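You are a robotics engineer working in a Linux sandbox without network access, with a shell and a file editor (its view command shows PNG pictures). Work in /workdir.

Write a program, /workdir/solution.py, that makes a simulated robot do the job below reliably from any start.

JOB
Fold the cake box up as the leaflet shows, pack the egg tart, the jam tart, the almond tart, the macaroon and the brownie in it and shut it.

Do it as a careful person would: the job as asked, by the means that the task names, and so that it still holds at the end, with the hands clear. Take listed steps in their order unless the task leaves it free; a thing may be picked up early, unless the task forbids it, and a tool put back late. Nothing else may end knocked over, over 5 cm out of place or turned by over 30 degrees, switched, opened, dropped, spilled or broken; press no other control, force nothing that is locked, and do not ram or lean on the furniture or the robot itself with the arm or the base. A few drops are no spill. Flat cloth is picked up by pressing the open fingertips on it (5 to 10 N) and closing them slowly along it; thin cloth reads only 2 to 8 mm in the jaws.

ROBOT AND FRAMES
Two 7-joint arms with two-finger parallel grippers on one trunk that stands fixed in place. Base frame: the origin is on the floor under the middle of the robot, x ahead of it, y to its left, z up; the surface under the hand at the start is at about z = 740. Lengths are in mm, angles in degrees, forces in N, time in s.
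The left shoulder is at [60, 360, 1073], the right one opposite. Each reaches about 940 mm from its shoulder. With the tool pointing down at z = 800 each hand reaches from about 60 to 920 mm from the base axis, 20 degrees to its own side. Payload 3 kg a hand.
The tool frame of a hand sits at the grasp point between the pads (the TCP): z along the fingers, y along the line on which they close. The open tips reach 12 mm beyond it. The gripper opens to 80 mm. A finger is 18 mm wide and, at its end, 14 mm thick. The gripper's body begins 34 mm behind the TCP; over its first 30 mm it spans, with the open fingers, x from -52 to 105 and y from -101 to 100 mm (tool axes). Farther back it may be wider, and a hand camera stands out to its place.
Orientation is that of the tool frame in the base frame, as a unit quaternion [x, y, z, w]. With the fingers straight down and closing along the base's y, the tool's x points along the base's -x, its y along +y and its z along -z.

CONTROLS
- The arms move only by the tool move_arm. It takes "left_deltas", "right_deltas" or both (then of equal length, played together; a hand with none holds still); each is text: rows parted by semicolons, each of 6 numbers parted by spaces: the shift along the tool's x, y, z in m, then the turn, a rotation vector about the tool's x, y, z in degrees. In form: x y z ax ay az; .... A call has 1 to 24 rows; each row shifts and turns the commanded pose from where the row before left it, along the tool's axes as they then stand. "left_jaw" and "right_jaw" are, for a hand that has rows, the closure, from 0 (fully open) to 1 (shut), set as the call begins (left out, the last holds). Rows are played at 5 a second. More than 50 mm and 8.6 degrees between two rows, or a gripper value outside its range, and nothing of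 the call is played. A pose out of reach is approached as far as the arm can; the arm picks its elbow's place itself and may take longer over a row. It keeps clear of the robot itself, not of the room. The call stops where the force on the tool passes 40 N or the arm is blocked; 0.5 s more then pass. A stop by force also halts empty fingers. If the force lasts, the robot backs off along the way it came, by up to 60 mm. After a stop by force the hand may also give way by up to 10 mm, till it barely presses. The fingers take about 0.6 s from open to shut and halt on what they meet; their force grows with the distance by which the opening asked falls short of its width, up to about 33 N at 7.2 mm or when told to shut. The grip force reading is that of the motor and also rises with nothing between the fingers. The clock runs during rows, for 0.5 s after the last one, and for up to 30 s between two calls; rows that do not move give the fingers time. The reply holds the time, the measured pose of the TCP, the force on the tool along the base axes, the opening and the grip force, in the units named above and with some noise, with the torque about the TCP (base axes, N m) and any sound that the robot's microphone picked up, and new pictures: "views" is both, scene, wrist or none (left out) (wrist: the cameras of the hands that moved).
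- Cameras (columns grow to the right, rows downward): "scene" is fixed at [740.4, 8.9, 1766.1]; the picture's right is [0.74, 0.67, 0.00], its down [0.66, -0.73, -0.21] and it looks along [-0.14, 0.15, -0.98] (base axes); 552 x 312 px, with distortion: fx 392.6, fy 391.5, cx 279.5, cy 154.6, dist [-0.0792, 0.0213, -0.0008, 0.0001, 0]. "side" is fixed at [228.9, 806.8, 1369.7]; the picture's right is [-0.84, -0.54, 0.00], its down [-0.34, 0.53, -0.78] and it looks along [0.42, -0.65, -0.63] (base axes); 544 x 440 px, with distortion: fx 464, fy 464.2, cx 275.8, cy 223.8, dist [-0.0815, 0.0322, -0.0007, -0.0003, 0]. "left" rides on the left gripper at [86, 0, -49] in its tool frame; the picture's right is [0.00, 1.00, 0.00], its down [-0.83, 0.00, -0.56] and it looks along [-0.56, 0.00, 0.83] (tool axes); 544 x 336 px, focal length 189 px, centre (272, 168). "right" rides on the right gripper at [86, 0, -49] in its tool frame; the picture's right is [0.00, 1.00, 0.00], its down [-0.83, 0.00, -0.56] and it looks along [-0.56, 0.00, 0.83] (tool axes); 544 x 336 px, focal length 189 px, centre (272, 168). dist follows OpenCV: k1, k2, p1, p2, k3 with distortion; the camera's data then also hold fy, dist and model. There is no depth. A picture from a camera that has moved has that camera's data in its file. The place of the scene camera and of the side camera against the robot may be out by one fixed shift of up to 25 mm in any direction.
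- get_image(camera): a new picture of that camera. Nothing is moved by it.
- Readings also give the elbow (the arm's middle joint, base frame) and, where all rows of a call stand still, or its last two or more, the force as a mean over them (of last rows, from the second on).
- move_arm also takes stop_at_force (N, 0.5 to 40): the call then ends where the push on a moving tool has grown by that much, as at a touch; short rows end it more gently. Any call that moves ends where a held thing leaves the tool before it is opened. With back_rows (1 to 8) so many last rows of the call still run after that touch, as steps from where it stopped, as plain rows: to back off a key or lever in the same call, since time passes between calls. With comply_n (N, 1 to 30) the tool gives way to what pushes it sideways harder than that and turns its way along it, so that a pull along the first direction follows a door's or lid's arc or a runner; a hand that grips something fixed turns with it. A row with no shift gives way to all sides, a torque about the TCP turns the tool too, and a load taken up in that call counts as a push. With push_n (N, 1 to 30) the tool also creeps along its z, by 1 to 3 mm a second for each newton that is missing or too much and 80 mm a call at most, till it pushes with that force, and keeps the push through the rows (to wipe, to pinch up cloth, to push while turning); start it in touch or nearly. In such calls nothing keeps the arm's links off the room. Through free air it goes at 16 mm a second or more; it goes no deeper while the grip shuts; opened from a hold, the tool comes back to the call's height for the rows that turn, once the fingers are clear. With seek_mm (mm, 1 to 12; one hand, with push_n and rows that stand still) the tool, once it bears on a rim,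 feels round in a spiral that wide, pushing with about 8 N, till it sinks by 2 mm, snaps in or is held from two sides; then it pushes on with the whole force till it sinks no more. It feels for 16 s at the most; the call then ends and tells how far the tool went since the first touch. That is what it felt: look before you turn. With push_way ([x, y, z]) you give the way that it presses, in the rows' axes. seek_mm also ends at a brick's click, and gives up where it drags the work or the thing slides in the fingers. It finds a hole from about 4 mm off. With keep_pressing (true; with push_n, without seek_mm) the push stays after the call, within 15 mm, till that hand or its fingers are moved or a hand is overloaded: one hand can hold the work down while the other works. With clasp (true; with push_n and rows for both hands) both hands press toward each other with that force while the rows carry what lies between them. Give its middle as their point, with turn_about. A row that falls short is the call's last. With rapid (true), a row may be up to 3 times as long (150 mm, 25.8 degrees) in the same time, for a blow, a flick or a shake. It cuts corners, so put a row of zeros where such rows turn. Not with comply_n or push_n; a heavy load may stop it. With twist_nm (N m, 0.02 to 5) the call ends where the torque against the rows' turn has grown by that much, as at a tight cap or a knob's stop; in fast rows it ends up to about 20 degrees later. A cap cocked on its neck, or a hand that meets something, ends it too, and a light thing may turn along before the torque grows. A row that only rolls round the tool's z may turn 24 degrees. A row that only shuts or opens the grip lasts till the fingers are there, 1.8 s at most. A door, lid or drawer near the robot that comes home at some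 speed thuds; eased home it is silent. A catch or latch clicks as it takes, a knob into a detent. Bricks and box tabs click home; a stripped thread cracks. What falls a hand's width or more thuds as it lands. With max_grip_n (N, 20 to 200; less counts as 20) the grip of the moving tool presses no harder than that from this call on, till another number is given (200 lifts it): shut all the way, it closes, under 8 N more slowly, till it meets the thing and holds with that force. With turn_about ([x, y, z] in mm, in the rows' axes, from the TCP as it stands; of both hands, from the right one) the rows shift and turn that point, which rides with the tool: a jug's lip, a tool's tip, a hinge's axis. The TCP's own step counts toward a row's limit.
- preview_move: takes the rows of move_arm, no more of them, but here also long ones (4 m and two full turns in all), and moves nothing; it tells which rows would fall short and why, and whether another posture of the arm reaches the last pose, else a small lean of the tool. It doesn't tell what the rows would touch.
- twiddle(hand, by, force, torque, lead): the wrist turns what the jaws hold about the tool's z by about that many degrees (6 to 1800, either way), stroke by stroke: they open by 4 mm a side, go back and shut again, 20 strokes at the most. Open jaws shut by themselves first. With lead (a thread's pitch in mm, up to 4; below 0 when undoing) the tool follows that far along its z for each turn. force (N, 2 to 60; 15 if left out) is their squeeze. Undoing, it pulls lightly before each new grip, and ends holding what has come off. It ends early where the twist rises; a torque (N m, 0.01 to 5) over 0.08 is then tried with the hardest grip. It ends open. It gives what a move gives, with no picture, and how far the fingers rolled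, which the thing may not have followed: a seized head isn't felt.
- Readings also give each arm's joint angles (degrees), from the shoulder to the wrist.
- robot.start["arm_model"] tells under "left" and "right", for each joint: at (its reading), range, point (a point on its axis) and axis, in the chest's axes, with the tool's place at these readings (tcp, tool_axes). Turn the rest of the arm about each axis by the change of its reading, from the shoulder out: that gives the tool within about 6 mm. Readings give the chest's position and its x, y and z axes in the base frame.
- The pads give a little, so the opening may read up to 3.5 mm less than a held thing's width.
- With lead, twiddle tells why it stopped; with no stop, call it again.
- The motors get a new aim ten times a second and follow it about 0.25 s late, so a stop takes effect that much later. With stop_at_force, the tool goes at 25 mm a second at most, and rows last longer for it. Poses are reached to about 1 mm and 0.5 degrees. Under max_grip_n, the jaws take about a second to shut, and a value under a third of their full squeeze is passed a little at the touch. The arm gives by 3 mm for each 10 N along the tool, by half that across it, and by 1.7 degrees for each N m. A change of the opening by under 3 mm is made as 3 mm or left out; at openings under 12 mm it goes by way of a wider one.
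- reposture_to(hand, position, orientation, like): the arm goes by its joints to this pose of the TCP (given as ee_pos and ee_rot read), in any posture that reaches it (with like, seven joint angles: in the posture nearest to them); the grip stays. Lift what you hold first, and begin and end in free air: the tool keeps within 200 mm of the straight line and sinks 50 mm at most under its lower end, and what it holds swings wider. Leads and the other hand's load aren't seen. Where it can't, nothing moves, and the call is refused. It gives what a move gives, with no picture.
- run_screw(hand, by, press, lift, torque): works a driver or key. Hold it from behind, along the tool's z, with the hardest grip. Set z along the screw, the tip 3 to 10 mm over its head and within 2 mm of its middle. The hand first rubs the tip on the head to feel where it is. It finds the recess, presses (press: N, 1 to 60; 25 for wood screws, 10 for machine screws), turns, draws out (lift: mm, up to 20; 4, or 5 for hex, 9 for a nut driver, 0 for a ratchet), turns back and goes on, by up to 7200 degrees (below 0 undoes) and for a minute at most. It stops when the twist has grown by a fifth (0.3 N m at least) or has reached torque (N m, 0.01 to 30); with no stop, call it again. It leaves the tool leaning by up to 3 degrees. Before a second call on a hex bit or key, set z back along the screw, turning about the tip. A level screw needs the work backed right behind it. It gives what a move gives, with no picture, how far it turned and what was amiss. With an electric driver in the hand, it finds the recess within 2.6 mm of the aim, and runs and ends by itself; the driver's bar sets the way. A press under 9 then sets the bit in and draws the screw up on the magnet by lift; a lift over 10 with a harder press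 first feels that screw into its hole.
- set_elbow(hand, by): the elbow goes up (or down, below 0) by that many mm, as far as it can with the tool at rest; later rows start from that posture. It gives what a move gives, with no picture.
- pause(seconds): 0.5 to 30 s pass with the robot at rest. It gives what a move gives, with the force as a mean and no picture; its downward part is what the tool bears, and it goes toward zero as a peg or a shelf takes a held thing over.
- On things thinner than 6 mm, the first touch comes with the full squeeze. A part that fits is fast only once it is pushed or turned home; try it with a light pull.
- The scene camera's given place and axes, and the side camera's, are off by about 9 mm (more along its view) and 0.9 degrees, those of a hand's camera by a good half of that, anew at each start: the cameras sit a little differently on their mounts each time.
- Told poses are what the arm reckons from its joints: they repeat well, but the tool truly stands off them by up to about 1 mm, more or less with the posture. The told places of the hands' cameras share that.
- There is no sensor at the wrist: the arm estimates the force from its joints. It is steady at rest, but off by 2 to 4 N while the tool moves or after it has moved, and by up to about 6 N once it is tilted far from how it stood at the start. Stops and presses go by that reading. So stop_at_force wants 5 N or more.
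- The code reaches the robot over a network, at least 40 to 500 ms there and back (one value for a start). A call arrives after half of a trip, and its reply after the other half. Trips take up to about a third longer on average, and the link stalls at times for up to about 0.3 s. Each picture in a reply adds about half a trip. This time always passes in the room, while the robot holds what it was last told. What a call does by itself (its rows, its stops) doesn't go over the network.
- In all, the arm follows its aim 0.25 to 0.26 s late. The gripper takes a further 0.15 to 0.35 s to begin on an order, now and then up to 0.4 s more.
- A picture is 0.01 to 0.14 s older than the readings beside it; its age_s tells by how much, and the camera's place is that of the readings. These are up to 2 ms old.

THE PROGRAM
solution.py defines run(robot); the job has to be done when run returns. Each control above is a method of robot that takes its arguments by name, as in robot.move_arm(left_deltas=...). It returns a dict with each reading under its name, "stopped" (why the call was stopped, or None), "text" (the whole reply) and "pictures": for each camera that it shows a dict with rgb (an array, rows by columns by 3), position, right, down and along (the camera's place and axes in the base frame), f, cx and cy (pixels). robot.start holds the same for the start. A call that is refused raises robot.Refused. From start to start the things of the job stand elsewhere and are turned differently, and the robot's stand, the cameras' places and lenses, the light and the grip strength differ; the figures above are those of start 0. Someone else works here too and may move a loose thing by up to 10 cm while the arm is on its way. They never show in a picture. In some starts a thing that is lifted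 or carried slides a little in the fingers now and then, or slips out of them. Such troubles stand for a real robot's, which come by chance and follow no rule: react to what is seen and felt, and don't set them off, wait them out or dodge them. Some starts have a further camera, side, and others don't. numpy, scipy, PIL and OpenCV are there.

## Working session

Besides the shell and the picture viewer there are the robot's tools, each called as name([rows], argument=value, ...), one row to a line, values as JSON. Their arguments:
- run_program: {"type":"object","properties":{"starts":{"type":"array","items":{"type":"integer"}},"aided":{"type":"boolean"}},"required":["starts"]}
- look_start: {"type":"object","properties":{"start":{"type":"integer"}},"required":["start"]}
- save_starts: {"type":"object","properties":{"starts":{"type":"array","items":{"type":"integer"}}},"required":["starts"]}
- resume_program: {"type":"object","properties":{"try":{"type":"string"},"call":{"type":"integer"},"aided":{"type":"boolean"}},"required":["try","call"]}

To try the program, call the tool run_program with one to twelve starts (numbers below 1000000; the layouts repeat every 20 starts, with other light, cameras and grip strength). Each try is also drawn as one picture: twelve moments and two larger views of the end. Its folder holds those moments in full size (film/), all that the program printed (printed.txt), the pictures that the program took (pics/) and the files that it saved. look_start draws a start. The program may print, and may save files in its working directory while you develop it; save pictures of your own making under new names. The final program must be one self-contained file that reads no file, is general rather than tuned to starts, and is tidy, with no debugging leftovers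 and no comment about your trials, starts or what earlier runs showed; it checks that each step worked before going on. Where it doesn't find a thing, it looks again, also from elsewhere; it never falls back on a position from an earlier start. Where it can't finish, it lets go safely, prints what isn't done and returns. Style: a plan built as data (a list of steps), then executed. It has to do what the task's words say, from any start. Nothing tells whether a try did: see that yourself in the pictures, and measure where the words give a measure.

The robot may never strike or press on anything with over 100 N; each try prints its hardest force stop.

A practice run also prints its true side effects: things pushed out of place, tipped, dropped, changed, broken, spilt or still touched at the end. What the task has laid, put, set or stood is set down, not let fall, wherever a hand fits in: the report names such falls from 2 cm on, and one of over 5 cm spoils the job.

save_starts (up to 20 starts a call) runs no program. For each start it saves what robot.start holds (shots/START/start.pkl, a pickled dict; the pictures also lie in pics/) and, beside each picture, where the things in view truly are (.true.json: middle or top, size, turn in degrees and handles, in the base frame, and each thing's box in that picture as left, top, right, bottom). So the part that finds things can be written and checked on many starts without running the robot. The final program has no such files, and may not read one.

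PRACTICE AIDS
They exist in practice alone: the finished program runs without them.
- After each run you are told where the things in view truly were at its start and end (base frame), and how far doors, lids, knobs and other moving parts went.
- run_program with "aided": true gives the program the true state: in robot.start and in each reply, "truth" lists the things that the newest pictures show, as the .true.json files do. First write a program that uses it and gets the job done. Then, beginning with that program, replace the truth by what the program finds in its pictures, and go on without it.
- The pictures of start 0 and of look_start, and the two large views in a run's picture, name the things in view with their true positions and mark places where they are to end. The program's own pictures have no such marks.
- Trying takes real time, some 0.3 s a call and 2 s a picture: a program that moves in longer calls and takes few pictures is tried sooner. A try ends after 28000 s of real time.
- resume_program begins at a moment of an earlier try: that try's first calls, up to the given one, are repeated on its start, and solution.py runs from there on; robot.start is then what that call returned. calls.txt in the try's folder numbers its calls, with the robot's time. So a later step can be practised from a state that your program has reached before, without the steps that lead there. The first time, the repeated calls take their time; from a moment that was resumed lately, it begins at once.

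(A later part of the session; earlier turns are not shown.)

run_program(starts=[1,2,3,5,11,12], aided=true)

```text
start 1: the program ran to its end; ended at 79 s after 46 calls; force stops 0; side effects: none; picture: runs/060_start1/film.png
truly, at the start (base frame, mm): cake box middle [657.0, 222.0, 741.0], turned -12.0 degrees; egg tart middle [571.0, -26.0, 761.0], turned -96.0 degrees; cake box inside top [657.0, 223.0, 743.0], turned -12.0 degrees; jam tart middle [562.0, -109.0, 761.0], turned -92.0 degrees; almond tart middle [655.0, -35.0, 761.0], turned -88.0 degrees; macaroon middle [647.0, -118.0, 762.0], turned -84.0 degrees; brownie middle [736.0, -85.0, 761.0], turned -80.0 degrees; cake box left side middle [548.0, 244.0, 741.0], turned to 0.0 degrees (shut 90.0, open 0.0); cake box left back ear middle [572.0, 357.0, 741.0], turned to 0.0 degrees (shut 90.0, open 0.0); cake box back wall middle [680.0, 335.0, 741.0], turned to -0.0 degrees (shut 90.0, open 0.0); cake box left front ear middle [525.0, 129.0, 741.0], turned to -0.0 degrees (shut 90.0, open 0.0); brown pastry board middle [651.0, -76.0, 745.0], turned -96.0 degrees; blue saucer middle [770.0, -300.0, 758.0], turned -90.0 degrees; cake box front wall middle [634.0, 108.0, 741.0], turned to -0.0 degrees (shut 90.0, open 0.0); cake box left lid wing middle [604.0, 467.0, 741.0], turned to 0.0 degrees (shut 90.0, open 0.0); cake box wall top middle [628.0, 81.0, 741.0], turned to -0.0 degrees (shut 90.0, open 0.0)
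truly, at the end (base frame, mm): cake box middle [546.0, 249.0, 742.0], turned -10.0 degrees; egg tart middle [571.0, -26.0, 761.0], turned -96.0 degrees; cake box inside top [546.0, 250.0, 743.0], turned -10.0 degrees; jam tart middle [562.0, -109.0, 761.0], turned -92.0 degrees; almond tart middle [655.0, -35.0, 761.0], turned -88.0 degrees; macaroon middle [647.0, -118.0, 762.0], turned -84.0 degrees; brownie middle [736.0, -85.0, 761.0], turned -80.0 degrees; cake box left side middle [438.0, 268.0, 748.0], turned to 15.1 degrees (shut 90.0, open 0.0); cake box left back ear middle [458.0, 381.0, 748.0], turned to -0.2 degrees (shut 90.0, open 0.0); cake box left front ear middle [417.0, 152.0, 748.0], turned to -0.3 degrees (shut 90.0, open 0.0); cake box back wall middle [566.0, 362.0, 742.0], turned to 0.1 degrees (shut 90.0, open 0.0); cake box front wall middle [525.0, 135.0, 742.0], turned to 0.0 degrees (shut 90.0, open 0.0); cake box inner wall middle [516.0, 81.0, 742.0], turned to -0.0 degrees (shut 90.0, open 0.0); cake box wall top middle [520.0, 108.0, 742.0], turned to -0.0 degrees (shut 90.0, open 0.0); cake box right side middle [655.0, 229.0, 742.0], turned to 1.4 degrees (shut 90.0, open 0.0); cake box right front ear middle [634.0, 113.0, 742.0], turned to 0.0 degrees (shut 90.0, open 0.0)
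truly, parts that move: cake box left side turns from 90 (shut) to 0 (open) degrees: 0 at the start, 0 to 36 on the way, 15.1 at the end; cake box left back ear turns from 90 (shut) to 0 (open) degrees: 0 at the start, -0.2 to 0 on the way, -0.2 at the end; cake box back wall turns from 90 (shut) to 0 (open) degrees: -0 at the start, -0.1 to 0.6 on the way, 0.1 at the end; cake box left front ear turns from 90 (shut) to 0 (open) degrees: -0 at the start, -0.3 to -0 on the way, -0.3 at the end; cake box front wall turns from 90 (shut) to 0 (open) degrees: -0 at the start, -0 to 0.1 on the way, 0 at the end; cake box left lid wing turns from 90 (shut) to 0 (open) degrees: 0 at the start, 0 to 0 on the way, -0 at the end; cake box wall top turns from 90 (shut) to 0 (open) degrees: -0 at the start, -0 to -0 on the way, -0 at the end; cake box inner wall turns from 90 (shut) to 0 (open) degrees: 0 at the start, 0 to 0 on the way, -0 at the end
Could not fold up the left side: the left arm stopped: out of reach
Could not fold up the left side: the left arm stopped: out of reach
Could not fold up the left side: the left arm stopped: out of reach
Could not fold up the left side: the left arm stopped: out of reach
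FAILED at step 1 call 46

start 2: the program ran to its end; ended at 434 s after 241 calls; force stops 0; side effects: none; picture: runs/060_start2/film.png
truly, at the start (base frame, mm): cake box middle [520.0, 210.0, 741.0], turned -7.0 degrees; egg tart middle [499.0, -38.0, 761.0], turned -91.0 degrees; cake box inside top [520.0, 211.0, 743.0], turned -7.0 degrees; jam tart middle [497.0, -122.0, 761.0], turned -87.0 degrees; almond tart middle [584.0, -39.0, 761.0], turned -83.0 degrees; macaroon middle [582.0, -123.0, 762.0], turned -79.0 degrees; brownie middle [668.0, -82.0, 761.0], turned -75.0 degrees; cake box right side middle [630.0, 196.0, 741.0], turned to 0.0 degrees (shut 90.0, open 0.0); cake box back wall middle [535.0, 325.0, 741.0], turned to -0.0 degrees (shut 90.0, open 0.0); cake box right back ear middle [644.0, 310.0, 741.0], turned to 0.0 degrees (shut 90.0, open 0.0); blue saucer middle [670.0, -300.0, 758.0], turned -90.0 degrees; cake box front wall middle [505.0, 95.0, 741.0], turned to -0.0 degrees (shut 90.0, open 0.0); cake box left side middle [410.0, 224.0, 741.0], turned to 0.0 degrees (shut 90.0, open 0.0); cake box right front ear middle [614.0, 79.0, 741.0], turned to -0.0 degrees (shut 90.0, open 0.0); cake box left back ear middle [425.0, 338.0, 741.0], turned to 0.0 degrees (shut 90.0, open 0.0); cake box wall top middle [502.0, 68.0, 741.0], turned to -0.0 degrees (shut 90.0, open 0.0)
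truly, at the end (base frame, mm): cake box middle [383.0, 237.0, 742.0], turned 0.0 degrees; egg tart middle [499.0, -38.0, 761.0], turned -91.0 degrees; cake box inside top [383.0, 238.0, 743.0], turned 0.0 degrees; jam tart middle [497.0, -122.0, 761.0], turned -87.0 degrees; almond tart middle [584.0, -39.0, 761.0], turned -83.0 degrees; macaroon middle [582.0, -123.0, 762.0], turned -79.0 degrees; brownie middle [668.0, -82.0, 761.0], turned -75.0 degrees; cake box lid middle [383.0, 463.0, 741.0], turned to 0.0 degrees (shut 90.0, open 0.0); cake box inner wall middle [383.0, 67.0, 742.0], turned to -0.0 degrees (shut 90.0, open 0.0); cake box wall top middle [383.0, 93.0, 742.0], turned to -0.0 degrees (shut 90.0, open 0.0); cake box lid flap middle [383.0, 569.0, 742.0], turned to 0.0 degrees (shut 90.0, open 0.0); cake box left lid wing middle [283.0, 466.0, 742.0], turned to 0.0 degrees (shut 90.0, open 0.0); cake box right lid wing middle [484.0, 466.0, 742.0], turned to 0.2 degrees (shut 90.0, open 0.0); cake box right front ear middle [474.0, 119.0, 765.0], turned to -1.0 degrees (shut 90.0, open 0.0); cake box back wall middle [383.0, 352.0, 741.0], turned to -0.0 degrees (shut 90.0, open 0.0); cake box right back ear middle [474.0, 352.0, 765.0], turned to -1.2 degrees (shut 90.0, open 0.0)
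truly, parts that move: cake box right side turns from 90 (shut) to 0 (open) degrees: 0 at the start, 0 to 137.4 on the way, 80.3 at the end; cake box back wall turns from 90 (shut) to 0 (open) degrees: -0 at the start, -0.1 to 0.2 on the way, -0 at the end; cake box right back ear turns from 90 (shut) to 0 (open) degrees: 0 at the start, -5.9 to 0.2 on the way, -1.2 at the end; cake box front wall turns from 90 (shut) to 0 (open) degrees: -0 at the start, -0 to 0.2 on the way, 0.1 at the end; cake box left side turns from 90 (shut) to 0 (open) degrees: 0 at the start, 0 to 132.4 on the way, 74.9 at the end; cake box right front ear turns from 90 (shut) to 0 (open) degrees: -0 at the start, -6 to -0 on the way, -1 at the end; cake box left back ear turns from 90 (shut) to 0 (open) degrees: 0 at the start, 0 to 0 on the way, 0 at the end; cake box wall top turns from 90 (shut) to 0 (open) degrees: -0 at the start, -0 to -0 on the way, -0 at the end
Could not fold up the right side: the right side is not up
Could not fold up the right side: the right side is not up
Could not fold up the right side: the right side is not up
Could not fold up the right side: the right side is not up
FAILED at step 2 call 241

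start 3: the program ran to its end; ended at 1079 s after 504 calls; force stops 1, the hardest at 40 N; side effects: none; picture: runs/060_start3/film.png
truly, at the start (base frame, mm): cake box middle [626.0, 154.0, 741.0], turned 6.0 degrees; egg tart middle [515.0, -88.0, 761.0], turned -90.0 degrees; cake box inside top [626.0, 156.0, 743.0], turned 6.0 degrees; jam tart middle [515.0, -172.0, 761.0], turned -86.0 degrees; almond tart middle [600.0, -88.0, 761.0], turned -82.0 degrees; macaroon middle [600.0, -172.0, 762.0], turned -78.0 degrees; brownie middle [685.0, -130.0, 761.0], turned -74.0 degrees; blue saucer middle [720.0, -350.0, 758.0], turned -90.0 degrees; cake box back wall middle [614.0, 269.0, 741.0], turned to -0.0 degrees (shut 90.0, open 0.0); cake box right back ear middle [724.0, 280.0, 741.0], turned to 0.0 degrees (shut 90.0, open 0.0); cake box right side middle [736.0, 165.0, 741.0], turned to 0.0 degrees (shut 90.0, open 0.0); cake box left back ear middle [504.0, 257.0, 741.0], turned to 0.0 degrees (shut 90.0, open 0.0); cake box left side middle [516.0, 142.0, 741.0], turned to 0.0 degrees (shut 90.0, open 0.0); red napkin middle [568.0, -527.0, 768.0], its own corners [[547.0, -497.0, 741.0], [566.0, -651.0, 741.0], [664.0, -463.0, 767.0], [582.0, -378.0, 749.0]], 21% lying open; brown pastry board middle [600.0, -130.0, 745.0], turned -90.0 degrees; cake box lid middle [602.0, 379.0, 741.0], turned to 0.0 degrees (shut 90.0, open 0.0)
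truly, at the end (base frame, mm): cake box middle [558.0, 109.0, 741.0], turned -2.0 degrees; egg tart middle [517.0, 118.0, 754.0], turned -82.0 degrees; cake box inside top [558.0, 111.0, 743.0], turned -2.0 degrees; jam tart middle [537.0, -129.0, 761.0], turned -86.0 degrees; almond tart middle [600.0, -88.0, 761.0], turned -82.0 degrees; macaroon middle [600.0, -172.0, 762.0], turned -78.0 degrees; brownie middle [685.0, -130.0, 761.0], turned -74.0 degrees; cake box right lid wing middle [645.0, 336.0, 761.0], turned to 92.7 degrees (shut 90.0, open 0.0); cake box left lid wing middle [483.0, 341.0, 761.0], turned to 91.9 degrees (shut 90.0, open 0.0); cake box lid middle [564.0, 336.0, 742.0], turned to -0.8 degrees (shut 90.0, open 0.0); cake box lid flap middle [567.0, 429.0, 760.0], turned to 68.8 degrees (shut 90.0, open 0.0); brown pastry board middle [600.0, -130.0, 745.0], turned -90.0 degrees; cake box wall top middle [555.0, 21.0, 790.0], turned to 82.4 degrees (shut 90.0, open 0.0); cake box front wall middle [555.0, 18.0, 766.0], turned to 89.4 degrees (shut 90.0, open 0.0); cake box inner wall middle [556.0, 25.0, 767.0], turned to 96.7 degrees (shut 90.0, open 0.0); cake box back wall middle [561.0, 225.0, 742.0], turned to 0.6 degrees (shut 90.0, open 0.0)
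truly, parts that move: cake box back wall turns from 90 (shut) to 0 (open) degrees: -0 at the start, -2.4 to 82 on the way, 0.6 at the end; cake box right back ear turns from 90 (shut) to 0 (open) degrees: 0 at the start, -11.2 to 170 on the way, 89.4 at the end; cake box right side turns from 90 (shut) to 0 (open) degrees: 0 at the start, 0 to 142.9 on the way, 88.8 at the end; cake box left back ear turns from 90 (shut) to 0 (open) degrees: 0 at the start, -10.6 to 172 on the way, 90.6 at the end; cake box left side turns from 90 (shut) to 0 (open) degrees: 0 at the start, 0 to 142.9 on the way, 90.2 at the end; cake box lid turns from 90 (shut) to 0 (open) degrees: 0 at the start, -5.3 to 13.4 on the way, -0.8 at the end; cake box inner wall turns from 90 (shut) to 0 (open) degrees: 0 at the start, -1.5 to 108.2 on the way, 96.7 at the end; cake box wall top turns from 90 (shut) to 0 (open) degrees: -0 at the start, -1.9 to 98.2 on the way, 82.4 at the end
Could not fold up the front wall: the left arm stopped: stopped in row 11 (left hand): the force on the tool passed its limit at 40 N (the readings are from after the stop); the commanded pose is now the measured one
Could not fold up the back wall: the back wall is not up
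Could not pack the jam tart: the jam tart is not in the fingers
Could not pack the jam tart: the jam tart is not in the fingers
Could not pack the jam tart: the jam tart is not in the fingers
Could not pack the jam tart: the jam tart is not in the fingers
FAILED at step 18 call 504

start 5: the program ran to its end; ended at 1030 s after 579 calls; force stops 3, the hardest at 49 N; side effects: none; picture: runs/060_start5/film.png
truly, at the start (base frame, mm): cake box middle [649.0, 260.0, 741.0], turned -9.0 degrees; egg tart middle [565.0, 12.0, 761.0], turned -90.0 degrees; cake box inside top [650.0, 262.0, 743.0], turned -9.0 degrees; jam tart middle [565.0, -72.0, 761.0], turned -86.0 degrees; almond tart middle [650.0, 12.0, 761.0], turned -82.0 degrees; macaroon middle [650.0, -72.0, 762.0], turned -78.0 degrees; brownie middle [735.0, -30.0, 761.0], turned -74.0 degrees; cake box left side middle [540.0, 277.0, 741.0], turned to 0.0 degrees (shut 90.0, open 0.0); blue saucer middle [770.0, -250.0, 758.0], turned -90.0 degrees; brown pastry board middle [650.0, -30.0, 745.0], turned -90.0 degrees; cake box left front ear middle [522.0, 161.0, 741.0], turned to -0.0 degrees (shut 90.0, open 0.0); red napkin middle [618.0, -427.0, 768.0], its own corners [[597.0, -397.0, 741.0], [616.0, -551.0, 741.0], [714.0, -363.0, 767.0], [632.0, -278.0, 749.0]], 21% lying open; cake box left back ear middle [557.0, 391.0, 741.0], turned to 0.0 degrees (shut 90.0, open 0.0); cake box front wall middle [632.0, 146.0, 741.0], turned to -0.0 degrees (shut 90.0, open 0.0); cake box wall top middle [628.0, 118.0, 741.0], turned to -0.0 degrees (shut 90.0, open 0.0); cake box back wall middle [667.0, 374.0, 741.0], turned to -0.0 degrees (shut 90.0, open 0.0)
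truly, at the end (base frame, mm): cake box middle [564.0, 112.0, 741.0], turned 10.0 degrees; egg tart middle [519.0, 121.0, 754.0], turned -130.0 degrees; cake box inside top [564.0, 114.0, 743.0], turned 10.0 degrees; jam tart middle [601.0, 143.0, 754.0], turned -73.0 degrees; almond tart middle [547.0, 176.0, 754.0], turned -75.0 degrees; macaroon middle [544.0, 68.0, 755.0], turned -69.0 degrees; brownie middle [603.0, 84.0, 754.0], turned -20.0 degrees; cake box lid flap middle [539.0, 257.0, 953.0], turned to 57.3 degrees (shut 90.0, open 0.0); cake box lid middle [539.0, 256.0, 855.0], turned to 44.6 degrees (shut 90.0, open 0.0); cake box left lid wing middle [461.0, 224.0, 861.0], turned to 87.5 degrees (shut 90.0, open 0.0); cake box right lid wing middle [624.0, 252.0, 861.0], turned to 88.5 degrees (shut 90.0, open 0.0); cake box wall top middle [579.0, 25.0, 790.0], turned to 88.5 degrees (shut 90.0, open 0.0); brown pastry board middle [657.0, -50.0, 745.0], turned -82.0 degrees; cake box front wall middle [579.0, 22.0, 766.0], turned to 89.4 degrees (shut 90.0, open 0.0); cake box back wall middle [545.0, 222.0, 755.0], turned to 35.3 degrees (shut 90.0, open 0.0); cake box inner wall middle [578.0, 29.0, 766.0], turned to 90.7 degrees (shut 90.0, open 0.0)
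truly, parts that move: cake box left side turns from 90 (shut) to 0 (open) degrees: 0 at the start, 0 to 143.1 on the way, 89.8 at the end; cake box left front ear turns from 90 (shut) to 0 (open) degrees: -0 at the start, -11 to 158.3 on the way, 89.6 at the end; cake box left back ear turns from 90 (shut) to 0 (open) degrees: 0 at the start, -11.1 to 171.6 on the way, 89.6 at the end; cake box front wall turns from 90 (shut) to 0 (open) degrees: -0 at the start, -0 to 90.6 on the way, 89.4 at the end; cake box wall top turns from 90 (shut) to 0 (open) degrees: -0 at the start, -14.4 to 98 on the way, 88.5 at the end; cake box back wall turns from 90 (shut) to 0 (open) degrees: -0 at the start, -2 to 90.5 on the way, 35.3 at the end; cake box inner wall turns from 90 (shut) to 0 (open) degrees: 0 at the start, -14.7 to 107.3 on the way, 90.7 at the end; cake box right front ear turns from 90 (shut) to 0 (open) degrees: -0 at the start, -11.5 to 158 on the way, 89.6 at the end
Could not shut the lid: the lid is not shut
Could not shut the lid: the left arm stopped: stopped in row 5 (left hand): the force on the tool passed its limit at 49 N (the readings are from after the stop); the commanded pose is now the measured one
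Could not shut the lid: the left arm stopped: stopped in row 13 (left hand): the force on the tool passed its limit at 47 N (the readings are from after the stop); the commanded pose is now the measured one
Could not shut the lid: the left arm stopped: stopped in row 13 (left hand): the force on the tool passed its limit at 49 N (the readings are from after the stop); the commanded pose is now the measured one
FAILED at step 22 call 579

start 11: the program ran to its end; ended at 434 s after 241 calls; force stops 0; side effects: none; picture: runs/060_start11/film.png
truly, at the start (base frame, mm): cake box middle [726.0, 272.0, 741.0], turned -3.0 degrees; egg tart middle [615.0, 12.0, 761.0], turned -90.0 degrees; cake box inside top [726.0, 274.0, 743.0], turned -3.0 degrees; jam tart middle [615.0, -72.0, 761.0], turned -86.0 degrees; almond tart middle [700.0, 12.0, 761.0], turned -82.0 degrees; macaroon middle [700.0, -72.0, 762.0], turned -78.0 degrees; brownie middle [785.0, -30.0, 761.0], turned -74.0 degrees; cake box left side middle [615.0, 279.0, 741.0], turned to 0.0 degrees (shut 90.0, open 0.0); cake box left back ear middle [622.0, 394.0, 741.0], turned to 0.0 degrees (shut 90.0, open 0.0); cake box left front ear middle [609.0, 161.0, 741.0], turned to -0.0 degrees (shut 90.0, open 0.0); cake box back wall middle [732.0, 388.0, 741.0], turned to -0.0 degrees (shut 90.0, open 0.0); cake box front wall middle [719.0, 157.0, 741.0], turned to -0.0 degrees (shut 90.0, open 0.0); brown pastry board middle [700.0, -30.0, 745.0], turned -90.0 degrees; red napkin middle [668.0, -427.0, 768.0], its own corners [[647.0, -397.0, 741.0], [666.0, -551.0, 741.0], [764.0, -363.0, 767.0], [682.0, -278.0, 749.0]], 21% lying open; cake box wall top middle [717.0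, 129.0, 741.0], turned to -0.0 degrees (shut 90.0, open 0.0); cake box inner wall middle [716.0, 103.0, 741.0], turned to 0.0 degrees (shut 90.0, open 0.0)
truly, at the end (base frame, mm): cake box middle [534.0, 284.0, 742.0], turned 0.0 degrees; egg tart middle [615.0, 12.0, 761.0], turned -90.0 degrees; cake box inside top [534.0, 286.0, 743.0], turned 0.0 degrees; jam tart middle [615.0, -72.0, 761.0], turned -86.0 degrees; almond tart middle [700.0, 12.0, 761.0], turned -82.0 degrees; macaroon middle [700.0, -72.0, 762.0], turned -78.0 degrees; brownie middle [785.0, -30.0, 761.0], turned -74.0 degrees; cake box lid middle [533.0, 510.0, 741.0], turned to 0.0 degrees (shut 90.0, open 0.0); cake box inner wall middle [535.0, 114.0, 742.0], turned to -0.0 degrees (shut 90.0, open 0.0); cake box wall top middle [535.0, 141.0, 742.0], turned to -0.0 degrees (shut 90.0, open 0.0); cake box lid flap middle [533.0, 616.0, 742.0], turned to 0.0 degrees (shut 90.0, open 0.0); cake box left lid wing middle [432.0, 513.0, 742.0], turned to 0.0 degrees (shut 90.0, open 0.0); cake box right lid wing middle [634.0, 514.0, 742.0], turned to 0.2 degrees (shut 90.0, open 0.0); cake box right front ear middle [627.0, 167.0, 765.0], turned to -1.2 degrees (shut 90.0, open 0.0); cake box front wall middle [535.0, 168.0, 742.0], turned to 0.0 degrees (shut 90.0, open 0.0); cake box back wall middle [534.0, 400.0, 741.0], turned to -0.0 degrees (shut 90.0, open 0.0)
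truly, parts that move: cake box left side turns from 90 (shut) to 0 (open) degrees: 0 at the start, 0 to 134.2 on the way, 75.8 at the end; cake box left back ear turns from 90 (shut) to 0 (open) degrees: 0 at the start, -0.2 to 0 on the way, -0.2 at the end; cake box left front ear turns from 90 (shut) to 0 (open) degrees: -0 at the start, -0.2 to -0 on the way, -0.2 at the end; cake box back wall turns from 90 (shut) to 0 (open) degrees: -0 at the start, -0.2 to -0 on the way, -0 at the end; cake box front wall turns from 90 (shut) to 0 (open) degrees: -0 at the start, -0 to 0.2 on the way, 0 at the end; cake box wall top turns from 90 (shut) to 0 (open) degrees: -0 at the start, -0 to -0 on the way, -0 at the end; cake box inner wall turns from 90 (shut) to 0 (open) degrees: 0 at the start, 0 to 0 on the way, -0 at the end; cake box right front ear turns from 90 (shut) to 0 (open) degrees: -0 at the start, -2.8 to 0.1 on the way, -1.2 at the end
Could not fold up the right side: the right side is not up
Could not fold up the right side: the right side is not up
Could not fold up the right side: the right side is not up
Could not fold up the right side: the right side is not up
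FAILED at step 2 call 241

start 12: the program ran to its end; ended at 571 s after 301 calls; force stops 3, the hardest at 40 N; side effects: none; picture: runs/060_start12/film.png
truly, at the start (base frame, mm): cake box middle [612.0, 265.0, 741.0], turned 15.0 degrees; egg tart middle [584.0, -98.0, 761.0], turned 92.0 degrees; cake box inside top [611.0, 267.0, 743.0], turned 15.0 degrees; jam tart middle [581.0, -14.0, 761.0], turned 96.0 degrees; almond tart middle [500.0, -102.0, 761.0], turned 100.0 degrees; macaroon middle [496.0, -18.0, 762.0], turned 104.0 degrees; brownie middle [413.0, -63.0, 761.0], turned 108.0 degrees; blue saucer middle [670.0, -250.0, 758.0], turned -90.0 degrees; glass holder middle [790.0, -247.0, 775.0], turned -90.0 degrees; brown pastry board middle [498.0, -60.0, 745.0], turned 92.0 degrees; white serving board middle [765.0, -250.0, 745.0], turned -90.0 degrees; cake box left side middle [505.0, 237.0, 741.0], turned to 0.0 degrees (shut 90.0, open 0.0); cake box left back ear middle [475.0, 348.0, 741.0], turned to 0.0 degrees (shut 90.0, open 0.0); tall coffee glass middle [885.0, -270.0, 806.0], turned -90.0 degrees; cake box left front ear middle [535.0, 123.0, 741.0], turned to -0.0 degrees (shut 90.0, open 0.0); cake box inner wall middle [655.0, 101.0, 741.0], turned to 0.0 degrees (shut 90.0, open 0.0)
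truly, at the end (base frame, mm): cake box middle [656.0, 347.0, 742.0], turned 4.0 degrees; egg tart middle [584.0, -98.0, 761.0], turned 92.0 degrees; cake box inside top [656.0, 349.0, 743.0], turned 4.0 degrees; jam tart middle [581.0, -14.0, 761.0], turned 96.0 degrees; almond tart middle [500.0, -102.0, 761.0], turned 100.0 degrees; macaroon middle [496.0, -18.0, 762.0], turned 104.0 degrees; brownie middle [413.0, -63.0, 761.0], turned 108.0 degrees; cake box lid middle [642.0, 573.0, 741.0], turned to 0.0 degrees (shut 90.0, open 0.0); cake box inner wall middle [667.0, 178.0, 742.0], turned to 0.0 degrees (shut 90.0, open 0.0); cake box wall top middle [665.0, 204.0, 742.0], turned to -0.0 degrees (shut 90.0, open 0.0); cake box lid flap middle [635.0, 679.0, 742.0], turned to 0.0 degrees (shut 90.0, open 0.0); cake box left lid wing middle [541.0, 570.0, 742.0], turned to 0.8 degrees (shut 90.0, open 0.0); cake box right lid wing middle [742.0, 583.0, 742.0], turned to 0.3 degrees (shut 90.0, open 0.0); cake box back wall middle [649.0, 463.0, 741.0], turned to -0.0 degrees (shut 90.0, open 0.0); cake box front wall middle [664.0, 232.0, 742.0], turned to 0.0 degrees (shut 90.0, open 0.0); cake box right front ear middle [769.0, 237.0, 756.0], turned to 1.2 degrees (shut 90.0, open 0.0)
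truly, parts that move: cake box left side turns from 90 (shut) to 0 (open) degrees: 0 at the start, 0 to 126.7 on the way, 38.4 at the end; cake box left back ear turns from 90 (shut) to 0 (open) degrees: 0 at the start, 0 to 0 on the way, 0 at the end; cake box left front ear turns from 90 (shut) to 0 (open) degrees: -0 at the start, -0 to -0 on the way, -0 at the end; cake box inner wall turns from 90 (shut) to 0 (open) degrees: 0 at the start, 0 to 0 on the way, 0 at the end; cake box wall top turns from 90 (shut) to 0 (open) degrees: -0 at the start, -0 to -0 on the way, -0 at the end; cake box front wall turns from 90 (shut) to 0 (open) degrees: -0 at the start, -0 to 0.2 on the way, 0 at the end; cake box right front ear turns from 90 (shut) to 0 (open) degrees: -0 at the start, -0 to 1.3 on the way, 1.2 at the end; cake box right side turns from 90 (shut) to 0 (open) degrees: 0 at the start, 0 to 95 on the way, 37.1 at the end
Could not fold up the right side: the right side is not up
Could not set the left side upright: the left side springs back to 65 degrees
Could not set the left side upright: the left side springs back to 75 degrees
Could not set the right side upright: the right side springs back to 48 degrees
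Could not set the right side upright: the left arm stopped: stopped in row 3 (left hand): the force on the tool passed its limit at 40 N (the readings are from after the stop); the commanded pose is now the measured one
Could not set the right side upright: the left arm stopped: stopped in row 10 (left hand): the force on the tool passed its limit at 40 N (the readings are from after the stop); the commanded pose is now the measured one
Could not set the right side upright: the left arm stopped: stopped in row 10 (left hand): the force on the tool passed its limit at 40 N (the readings are from after the stop); the commanded pose is now the measured one
FAILED at step 5 call 301
```

```bash
cd /workdir
echo S1; sed -n '/STEP 1 /,$p' runs/060_start1/log.txt | sed 's/travel:[0-9]*<//; s/  */ /g' | cut -c1-230 | sed -n 6,14p; echo S11;  ./lg 060_start11 2 150 | grep -v drive_over | head -32
```

```text
S1
 22 t48 l picture:805<look:816 n16 p[-45.1 60.2 164.6] F[ 0.9 0.4 -2. ] o0/27 q[ -1 0 7 147 0 33 -6] 
 23 t48 pic left picture:806<look:816<drag_to_edge:980
LOOK est [545.4, 249.5] -9.6 agree 0.95 cpu 0.1
 tru [545.0, 249.0, 742.0] -10.0 tilt0 
 24 t50 r park:746<fold_left_side:993 n4 p[ 0.5 -236.1 189.2] F[ 0. -1.4 -0.8] o80/0 q[ 18 14 21 128 10 28 -51] 
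 25 t54 l fold_left_side:994 n16 p[-104.1 0.3 34. ] F[ 1.3 0.1 -0.3] o80/0 q[ -13 23 17 142 -140 6 41] 
 26 t57 l fold_left_side:995 n8 p[-88.9 -0.1 3.7] F[ 0.8 -0.7 0.2] o80/0 q[ -14 30 17 138 -141 8 40] 
 27 t58 l fold_left_side:996 n5 p[-89.3 0.5 1.2] F[-1.6 3.5 19.2] o80/1 q[ -12 30 16 138 -139 8 39] 
 28 t61 l fold_left_side:997 n9 p[-87.3 -0.1 13. ] F[-2.9 0.1 16.3] o79/0 q[ 42 42 -40 126 -121 -30 38] 
S11
STEP 2 call 54 t103 fold up the right side
 55 t108 l park:746<fold_right_side:1009 n14 p[0.2 235.1 189.9] F[0.1 -0.1 0.3] o68/0 
 56 t111 r pinch:757<fold_right_side:1010 n8 p[-86.1 -34.8 84.3] F[-1.7 0.5 0.2] o54/0 
 57 t112 r pinch:758<fold_right_side:1010 n4 p[-86.3 -20. 41.9] F[-2.6 -0.7 0.8] o54/0 
 58 t114 r pinch:760<fold_right_side:1010 n4 p[-85.9 -20.3 42.7] F[-2. 0.2 1.6] o3/23 
 59 t116 r heave:766<slide:770<fold_right_side:1011 n1 p[-86.4 -19.2 42.5] F[-1.4 -1.1 0.6] o3/24 
 60 t118 r slide:773<fold_right_side:1011 n6 p[-86. -19.8 42.8] F[-1.8 0.1 -0.5] o3/23 
 61 t122 l picture:805<look:816 n14 p[-45. 230. 165.7] F[1.2 0.5 2. ] o68/0 
 62 t122 pic left picture:806<look:816<fold_right_side:1013
LOOK est [540.8, 284.9] 0.2 LS=90 agree 0.88 cpu 0.1
 tru [539.0, 285.0, 742.0] 0.0 LS=90
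 63 t126 l fold_right_side:1020 n15 p[113.2 53.9 111.7] F[-0.8 0.3 0.9] o80/0 
 64 t128 r fold_right_side:1021 n6 p[-97.6 -20.5 31.3] F[-3.4 0.8 2.1] o3/23 
 65 t130 l fold_right_side:1022 n5 p[112.5 53.4 41.8] F[-0.5 0.5 1.2] o80/0 
 66 t131 l fold_right_side:1023 n5 p[88.6 54. 41.7] F[-0.6 1.6 0.5] o80/0 
 67 t133 r fold_right_side:1024 n3 p[-93.8 -20.3 36.6] F[-0.9 0. -0.5] o3/23 
 68 t134 r unpinch:777<fold_right_side:1025 n1 p[-93.6 -20.5 36.6] F[-1.2 -0.2 -1.2] o40/0 
 69 t136 r unpinch:778<fold_right_side:1025 n3 p[-100.9 -41.6 91.6] F[-1.4 -0.2 0.3] o40/0 
 70 t138 r park:746<fold_right_side:1026 n8 p[-0.1 -235.5 190.3] F[-1.4 0.1 -0.1] o40/0 
 71 t140 l lift_hooked:931<fold_right_side:1027 n6 p[85.6 53.4 25.8] F[1.2 0.2 0.1] o80/0 
 72 t143 l lift_hooked:933<fold_right_side:1027 n10 p[84. 53.2 13.6] F[-3.4 1.3 16. ] o79/0 
 97 t181 l picture:805<look:816 n15 p[-45.7 -0.3 165.6] F[0.9 1.5 0.9] o67/0 
 98 t181 pic left picture:806<look:816<look_at:834
LOOK est [511.0, 284.0] -0.2 LS=79 RS=48 agree 0.74 cpu 0.9
 tru [515.0, 284.0, 742.0] 0.0 LS=76 RS=69
PRINT Could not fold up the right side: the right side is not up
 99 t183 r park:746<let_go:786 n1 p[0.6 -235.8 189.7] F[-0.8 -0.2 2.2] o40/0 
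 100 t186 l park:746<let_go:786 n14 p[-1. 235.4 189.8] F[-0.2 0.3 1.3] o67/0 
 101 t190 l picture:805<look:816 n14 p[-45.9 -0.5 165.3] F[0.2 0.3 0.2] o67/0 
 102 t190 pic left picture:806<look:816<look_at:834
LOOK est [514.7, 283.8] 0.6 LS=75 RS=35 agree 0.93 cpu 0.3
 tru [515.0, 284.0, 742.0] 0.0 LS=76 RS=69
```

```bash
cd /workdir && ./lg 060_start11 2 150 | grep drive_over | head -24 | cut -d' ' -f2,6- | sed 's/ n1//' | paste - - | cut -c1-170; for s in 2 3 5 12; do echo S$s; ./lg 060_start$s 1 110 | awk '/STEP 3 /{exit} /STEP|tru |LOOK|PRINT/' | cut -c1-70 | tail -n +4 | head -14 | paste - - ; done
```

```text
73 p[83. 53.3 16.3] F[3.2 2.1 14.3] o78/3 	74 p[81.3 53.4 18.4] F[3.2 0.9 12.2] o77/0 
75 p[78.6 53.2 20.5] F[2.8 1.3 13.1] o75/3 	76 p[76.6 53.4 22.5] F[3.5 1.2 12.9] o73/0 
77 p[74. 53.3 24.5] F[1.5 2.2 12.5] o70/1 	78 p[71.3 53.3 25.9] F[2.8 2.1 14.3] o66/1 
79 p[67.3 53.3 27.4] F[5.9 2.6 15.4] o62/0 	80 p[60.2 52.8 28.3] F[0.9 0.1 19.2] o60/1 
81 p[58.8 53.6 28.9] F[-4.9 -0.8 16.8] o57/2 	82 p[57.4 53.4 29.4] F[-4.5 -0.1 15.9] o53/2 
83 p[55.5 53.4 29.5] F[-4.4 -0.3 16. ] o49/2 	84 p[53.9 53.7 29.4] F[-3.1 0.4 15.1] o46/1 
85 p[52.7 53.6 28.8] F[-1.4 0.1 14.6] o41/1 	86 p[51.3 53.6 27.9] F[-1.1 1.1 15.5] o38/1 
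87 p[50.6 53.8 26.9] F[-1. 1.5 15.2] o34/1 	88 p[49.9 53.5 26.1] F[-0.8 0.9 14.9] o31/1 
89 p[49.9 53.6 25. ] F[2.3 1.4 15.2] o29/3 	90 p[50. 53.5 25. ] F[0.5 0.9 16.5] o29/3 
91 n2 p[50.4 53.5 25.3] F[0.1 0.8 8.8] o29/4 	92 p[52.9 53.8 27.6] F[1.2 1. 5.4] o34/0 
93 p[59.3 53.6 30.2] F[1.4 0.3 6.7] o47/0 	94 p[65.4 53. 29.6] F[-0.1 0.3 7. ] o58/0 
95 p[71.9 53. 26.1] F[-2.3 -0.7 8. ] o68/0 	96 n6 p[73.1 54.1 104.4] F[-0.5 0.7 0.2] o67/0 
S2
LOOK est [446.6, 236.0] -6.2 LS=75 agree 0.95 cpu 0.2	 tru [447.0, 236.0, 742.0] -6.0 LS=75
STEP 2 call 55 t105 fold up the right side	LOOK est [388.0, 234.6] 0.0 LS=91 agree 0.80 cpu 0.1
 tru [388.0, 235.0, 742.0] 0.0 LS=90	LOOK est [364.9, 233.0] 0.0 LS=68 RS=24 agree 0.73 cpu 0.3
 tru [363.0, 233.0, 741.0] -1.0 LS=74 RS=49	PRINT Could not fold up the right side: the right side is not up
LOOK est [362.3, 232.9] -0.6 LS=74 RS=45 agree 0.95 cpu 0.3	 tru [363.0, 233.0, 741.0] -1.0 LS=74 RS=49
LOOK est [389.6, 234.7] 0.0 LS=91 RS=50 agree 0.81 cpu 0.1	 tru [389.0, 235.0, 742.0] 0.0 LS=90
LOOK est [383.7, 233.2] -0.0 LS=79 RS=26 agree 0.80 cpu 0.3	 tru [388.0, 234.0, 742.0] 0.0 LS=75 RF=-1 RS=79
S3
LOOK est [491.8, 186.2] 6.9 agree 0.95 cpu 0.1	 tru [492.0, 187.0, 742.0] 7.0 
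LOOK est [498.6, 186.5] 6.8 LS=72 agree 0.91 cpu 0.2	 tru [498.0, 187.0, 742.0] 7.0 LS=76
STEP 2 call 60 t123 fold up the right side	LOOK est [436.9, 186.7] -0.3 LS=90 agree 0.83 cpu 0.1
 tru [438.0, 186.0, 742.0] 0.0 LS=89	LOOK est [426.0, 185.3] -0.6 LS=80 RS=74 agree 0.81 cpu 0.3
 tru [429.0, 186.0, 741.0] 0.0 LS=76 RF=-1 RS=77	
S5
LOOK est [549.5, 287.8] -8.9 LS=72 agree 0.90 cpu 0.2	 tru [548.0, 288.0, 742.0] -9.0 LB=-1 LF=-1 LS=76
STEP 2 call 54 t92 fold up the right side	LOOK est [489.2, 287.5] 0.1 LS=90 agree 0.82 cpu 0.2
 tru [489.0, 287.0, 742.0] 0.0 LB=-1 LF=-1 LS=90	LOOK est [476.0, 286.0] 0.3 LS=76 RS=71 agree 0.94 cpu 0.3
 tru [475.0, 286.0, 742.0] 0.0 LB=-1 LF=-1 LS=76 RS=71	
S12
LOOK est [441.1, 259.1] 17.1 agree 0.96 cpu 0.1	 tru [441.0, 259.0, 742.0] 17.0 
LOOK est [452.4, 264.9] 18.3 LS=72 agree 0.94 cpu 0.2	 tru [452.0, 265.0, 742.0] 18.0 LS=71
STEP 2 call 61 t109 fold up the right side	LOOK est [387.5, 259.0] 1.0 LS=90 agree 0.88 cpu 0.2
 tru [386.0, 259.0, 742.0] 1.0 LS=90	LOOK est [362.1, 256.7] 1.2 LS=71 RS=51 agree 0.95 cpu 0.9
 tru [362.0, 257.0, 742.0] 1.0 LS=71 RS=51	PRINT Could not fold up the right side: the right side is not up
LOOK est [362.4, 255.9] 1.1 LS=71 RS=54 agree 0.94 cpu 0.3	 tru [362.0, 257.0, 742.0] 1.0 LS=71 RS=51
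```

```bash
cd /workdir && for s in 11 12 3; do echo S$s; sed -n '/STEP 2 /,$p' runs/060_start$s/log.txt | grep drive_over | sed -n 5,12p | sed 's/  */ /g; s/\[ /[/g' | cut -d' ' -f2,3,7- | cut -c1-120; done; ls runs/060_start11/film | tr '\n' ' '
```

```text
S11
77 t149 p[74. 53.3 24.5] F[1.5 2.2 12.5] o70/1 q[-22 36 17 127 -54 9 -46] 
78 t151 p[71.3 53.3 25.9] F[2.8 2.1 14.3] o66/1 q[-18 35 12 128 -58 5 -42] 
79 t152 p[67.3 53.3 27.4] F[5.9 2.6 15.4] o62/0 q[-10 34 2 128 -68 -2 -30] 
80 t154 p[60.2 52.8 28.3] F[0.9 0.1 19.2] o60/1 q[7 35 -15 126 -79 -11 -14] 
81 t155 p[58.8 53.6 28.9] F[-4.9 -0.8 16.8] o57/2 q[23 40 -32 127 -73 -21 -12] 
82 t157 p[57.4 53.4 29.4] F[-4.5 -0.1 15.9] o53/2 q[29 42 -38 130 -64 -25 -18] 
83 t158 p[55.5 53.4 29.5] F[-4.4 -0.3 16. ] o49/2 q[32 43 -40 132 -57 -28 -23] 
84 t160 p[53.9 53.7 29.4] F[-3.1 0.4 15.1] o46/1 q[34 44 -42 133 -53 -30 -26] 
S12
84 t150 p[76. 54.7 24.3] F[2.7 4.2 14.6] o70/0 q[11 23 -2 158 7 -14 -87] 
85 t152 p[73. 54.9 25.4] F[2.9 -0.9 15.7] o66/0 q[10 24 -1 160 7 -19 -86] 
86 t153 p[69.9 54.8 27. ] F[0.2 2.4 14.2] o63/0 q[11 25 -1 161 7 -24 -86] 
87 t154 p[66.7 54.7 28.2] F[3.4 2. 16. ] o59/0 q[11 26 -1 162 7 -29 -86] 
88 t156 p[65.1 54.6 28. ] F[-0.8 2.6 15.5] o56/0 q[19 27 -10 163 0 -30 -78] 
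89 t157 p[64.1 54.5 28.1] F[-3.8 2.4 13.8] o53/2 q[20 27 -10 163 0 -31 -78] 
90 t158 p[63.4 54.4 27.5] F[-4.6 1.7 13.1] o49/4 q[19 27 -10 163 0 -31 -78] 
91 t160 p[63.5 54.2 27.4] F[-1.7 2.4 9.8] o46/3 q[23 27 -14 163 -2 -31 -75] 
S3
83 t171 p[75.1 54.8 23.3] F[6.6 -0.1 24.6] o69/0 q[-18 30 23 138 -83 11 -8] 
84 t172 p[72.2 54.7 24.7] F[3.9 -0.1 22.8] o66/0 q[-17 30 21 137 -93 10 2] 
85 t174 p[69.3 54.8 26.4] F[4.4 1.8 20.7] o62/0 q[-15 29 20 137 -105 10 14] 
86 t176 p[66.1 54.9 27.3] F[4.8 0.1 22.7] o58/0 q[-17 29 22 137 -114 12 23] 
87 t177 p[63.6 54.8 27.6] F[3. -0.1 22.4] o54/0 q[-18 29 24 137 -119 14 28] 
88 t179 p[61.3 54.6 28. ] F[3.1 -0.2 20.6] o51/0 q[-19 29 26 138 -124 15 33] 
89 t180 p[58.4 54.7 28.3] F[3.8 -1. 20.2] o47/0 q[-20 28 28 138 -128 17 37] 
90 t182 p[56.3 54.8 28. ] F[3. 0.2 20.9] o43/0 q[-22 28 29 139 -131 18 40] 
00_0s.png 01_31s.png 02_52s.png 03_76s.png 04_100s.png 05_130s.png 06_155s.png 07_197s.png 08_249s.png 09_311s.png 10_367s.png 11_434s.png 
```

```bash
cd /workdir && ./lg 060_start3 10 150 | awk '/STEP 11/{exit} 1' | sed -n '12,27p' | cut -c1-135; echo; ./lg 060_start3 12 150 | awk '/STEP 13/{exit} /LOOK|tru |PRINT/'; ./lg 060_start3 18 150 | head -24 | grep -v "pic right" | cut -c1-125
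```

```text
 221 t494 r release:800<let_go:786 n6 p[-62.1 -238.5 79.3] F[0.8 3.8 -3.2] o0/21 
 222 t500 r park:746<let_go:786 n24 p[-11.7 -235.5 176.5] F[0.6 1. -0.8] o0/21 
 223 t502 r park:746<let_go:786 n5 p[-0.2 -235.5 190.5] F[-1.3 1.7 -0.9] o0/21 
 224 t503 l heave:766<release:790<let_go:786 n2 p[-84.1 35.6 51.5] F[-4.2 -1.9 32.8] o2/27 
 225 t505 l unpinch:777<release:791<let_go:786 n1 p[-84.2 35.8 51.4] F[-0.1 -0.3 2. ] o40/0 
 226 t507 l unpinch:778<release:791<let_go:786 n3 p[-84.8 56.1 97.3] F[1.1 -0.5 -0.8] o40/0 
 227 t510 l park:746<let_go:786 n8 p[-0.6 235.5 190.4] F[1. 1.6 -0.3] o40/0 
 228 t514 l picture:805<look:816 n14 p[-45.5 0. 164.1] F[1.7 0.5 1.6] o40/0 
 229 t514 pic left picture:806<look:816<look_at_front:1120
LOOK est [554.7, 209.3] -5.0 FW=50 IW=15 LB=89 LF=85 LS=85 RB=89 RF=83 RS=83 WT=53 agree 0.80 cpu 0.1
 tru [556.0, 210.0, 742.0] -4.0 LB=91 LF=84 LS=82 RB=89 RF=82 RS=83
 230 t519 l pinch:757<raise_front:1089 n15 p[-86.2 51.7 83.6] F[2.6 -1.3 1.1] o54/0 
 231 t521 l pinch:758<raise_front:1089 n4 p[-86.4 35.8 41.9] F[2.5 -0.1 0.9] o54/0 
 232 t523 l pinch:760<raise_front:1089 n4 p[-86.5 35.9 41.6] F[2.1 -0.2 0.7] o3/27 
 233 t526 l heave:766<raise_front:1094 n10 p[-86.5 35.7 96.2] F[2.7 1.2 0.2] o3/27 
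 234 t532 r raise_front:1095 n24 p[-54.7 -225.3 123.7] F[1.4 -0.8 -3. ] o0/20 

LOOK est [559.7, 108.7] -1.7 BW=1 FW=88 IW=98 LB=91 LF=89 LS=78 LID=-1 RB=90 RF=92 RS=90 WT=82 agree 0.62 cpu 2.6
 tru [562.0, 109.0, 742.0] -1.0 FW=90 IW=97 LB=91 LF=90 LS=90 RF=90 RS=89 WT=82
PRINT Could not fold up the back wall: the back wall is not up
LOOK est [560.0, 109.2] -1.8 FW=84 IW=98 LB=86 LF=89 LS=77 RB=89 RF=92 RS=87 WT=82 agree 0.74 cpu 0.7
 tru [562.0, 109.0, 742.0] -1.0 FW=90 LB=91 RB=89 WT=82
LOOK est [556.2, 109.7] -2.4 BW=31 FW=86 IW=98 LB=89 LF=89 LS=78 LID=-2 RB=90 RF=93 RS=89 WT=82 agree 0.65 cpu 2.2
 tru [559.0, 110.0, 742.0] -2.0 BW=30 FW=90 IW=97 LB=91 LF=90 LS=90 RF=90 RS=89 WT=82
STEP 18 call 445 t980 pack the jam tart
 446 t983 r find_again:1264<pick:1301 n9 p[-34.4 -285.7 131.6] F[-0.4 2.1 0.5] o58/0 
SPOT jam tart [512.7 -172.5 750. -0. ] tru [515.0, -172.0, 761.0] -86.0 0
 448 t986 r pick:1304<pack:1323 n1 p[-35.4 -286. 97.1] F[-0.6 -0.4 -1.6] o67/0 
 449 t987 r pick:1305<pack:1323 n1 p[-35.3 -285.8 74.2] F[-1.7 -0.3 0.6] o67/0 
SPOT jam tart [511.7 -172.5 750. 0. ] tru [515.0, -172.0, 761.0] -86.0 0
 451 t989 r pick:1315<pack:1323 n5 p[-36.2 -286.1 32. ] F[-0.6 -0.1 -0.2] o67/0 
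 452 t991 r pick:1316<pack:1323 n4 p[-36.4 -285.9 32. ] F[-0. 0.1 -0.6] o50/2 
 453 t993 r pick:1318<pack:1323 n4 p[-36.2 -286.1 56.6] F[-0.9 -0.2 0.9] o50/1 
 held colour [0.14]
HELD jam tart None tru [2.5 1.6 -11.6] 0
PRINT Could not pack the jam tart: the jam tart is not in the fingers
 455 t995 r release:799<let_go:786 n1 p[-36.2 -285.8 56.4] F[-1. -0.3 1.2] o70/0 
 456 t997 r release:800<let_go:786 n6 p[-36.6 -286.3 126.5] F[-1.5 -0.7 1.6] o70/0 
 457 t1000 r park:746<let_go:786 n10 p[0.4 -234.2 189.7] F[0.3 2.8 0.5] o70/0 
 458 t1004 r picture:805<look:816 n14 p[-45.3 -39.8 164.1] F[-0.2 -0.6 0.8] o70/0 
LOOK est [559.1, 112.3] -2.0 BW=-1 FW=84 IW=98 LB=83 LF=93 LW=90 LS=73 LID=1 FL=68 RB=92 RF=89 RW=92 RS=91 WT=82 agree 0.71 c
 tru [558.0, 109.0, 741.0] -2.0 FW=89 IW=97 LB=91 LF=90 LW=92 LS=90 RF=90 RW=93 WT=82
 460 t1007 r find_again:1264<pick:1301 n8 p[-37.5 -286.2 132.6] F[-2. 2. 0.1] o70/0 
```

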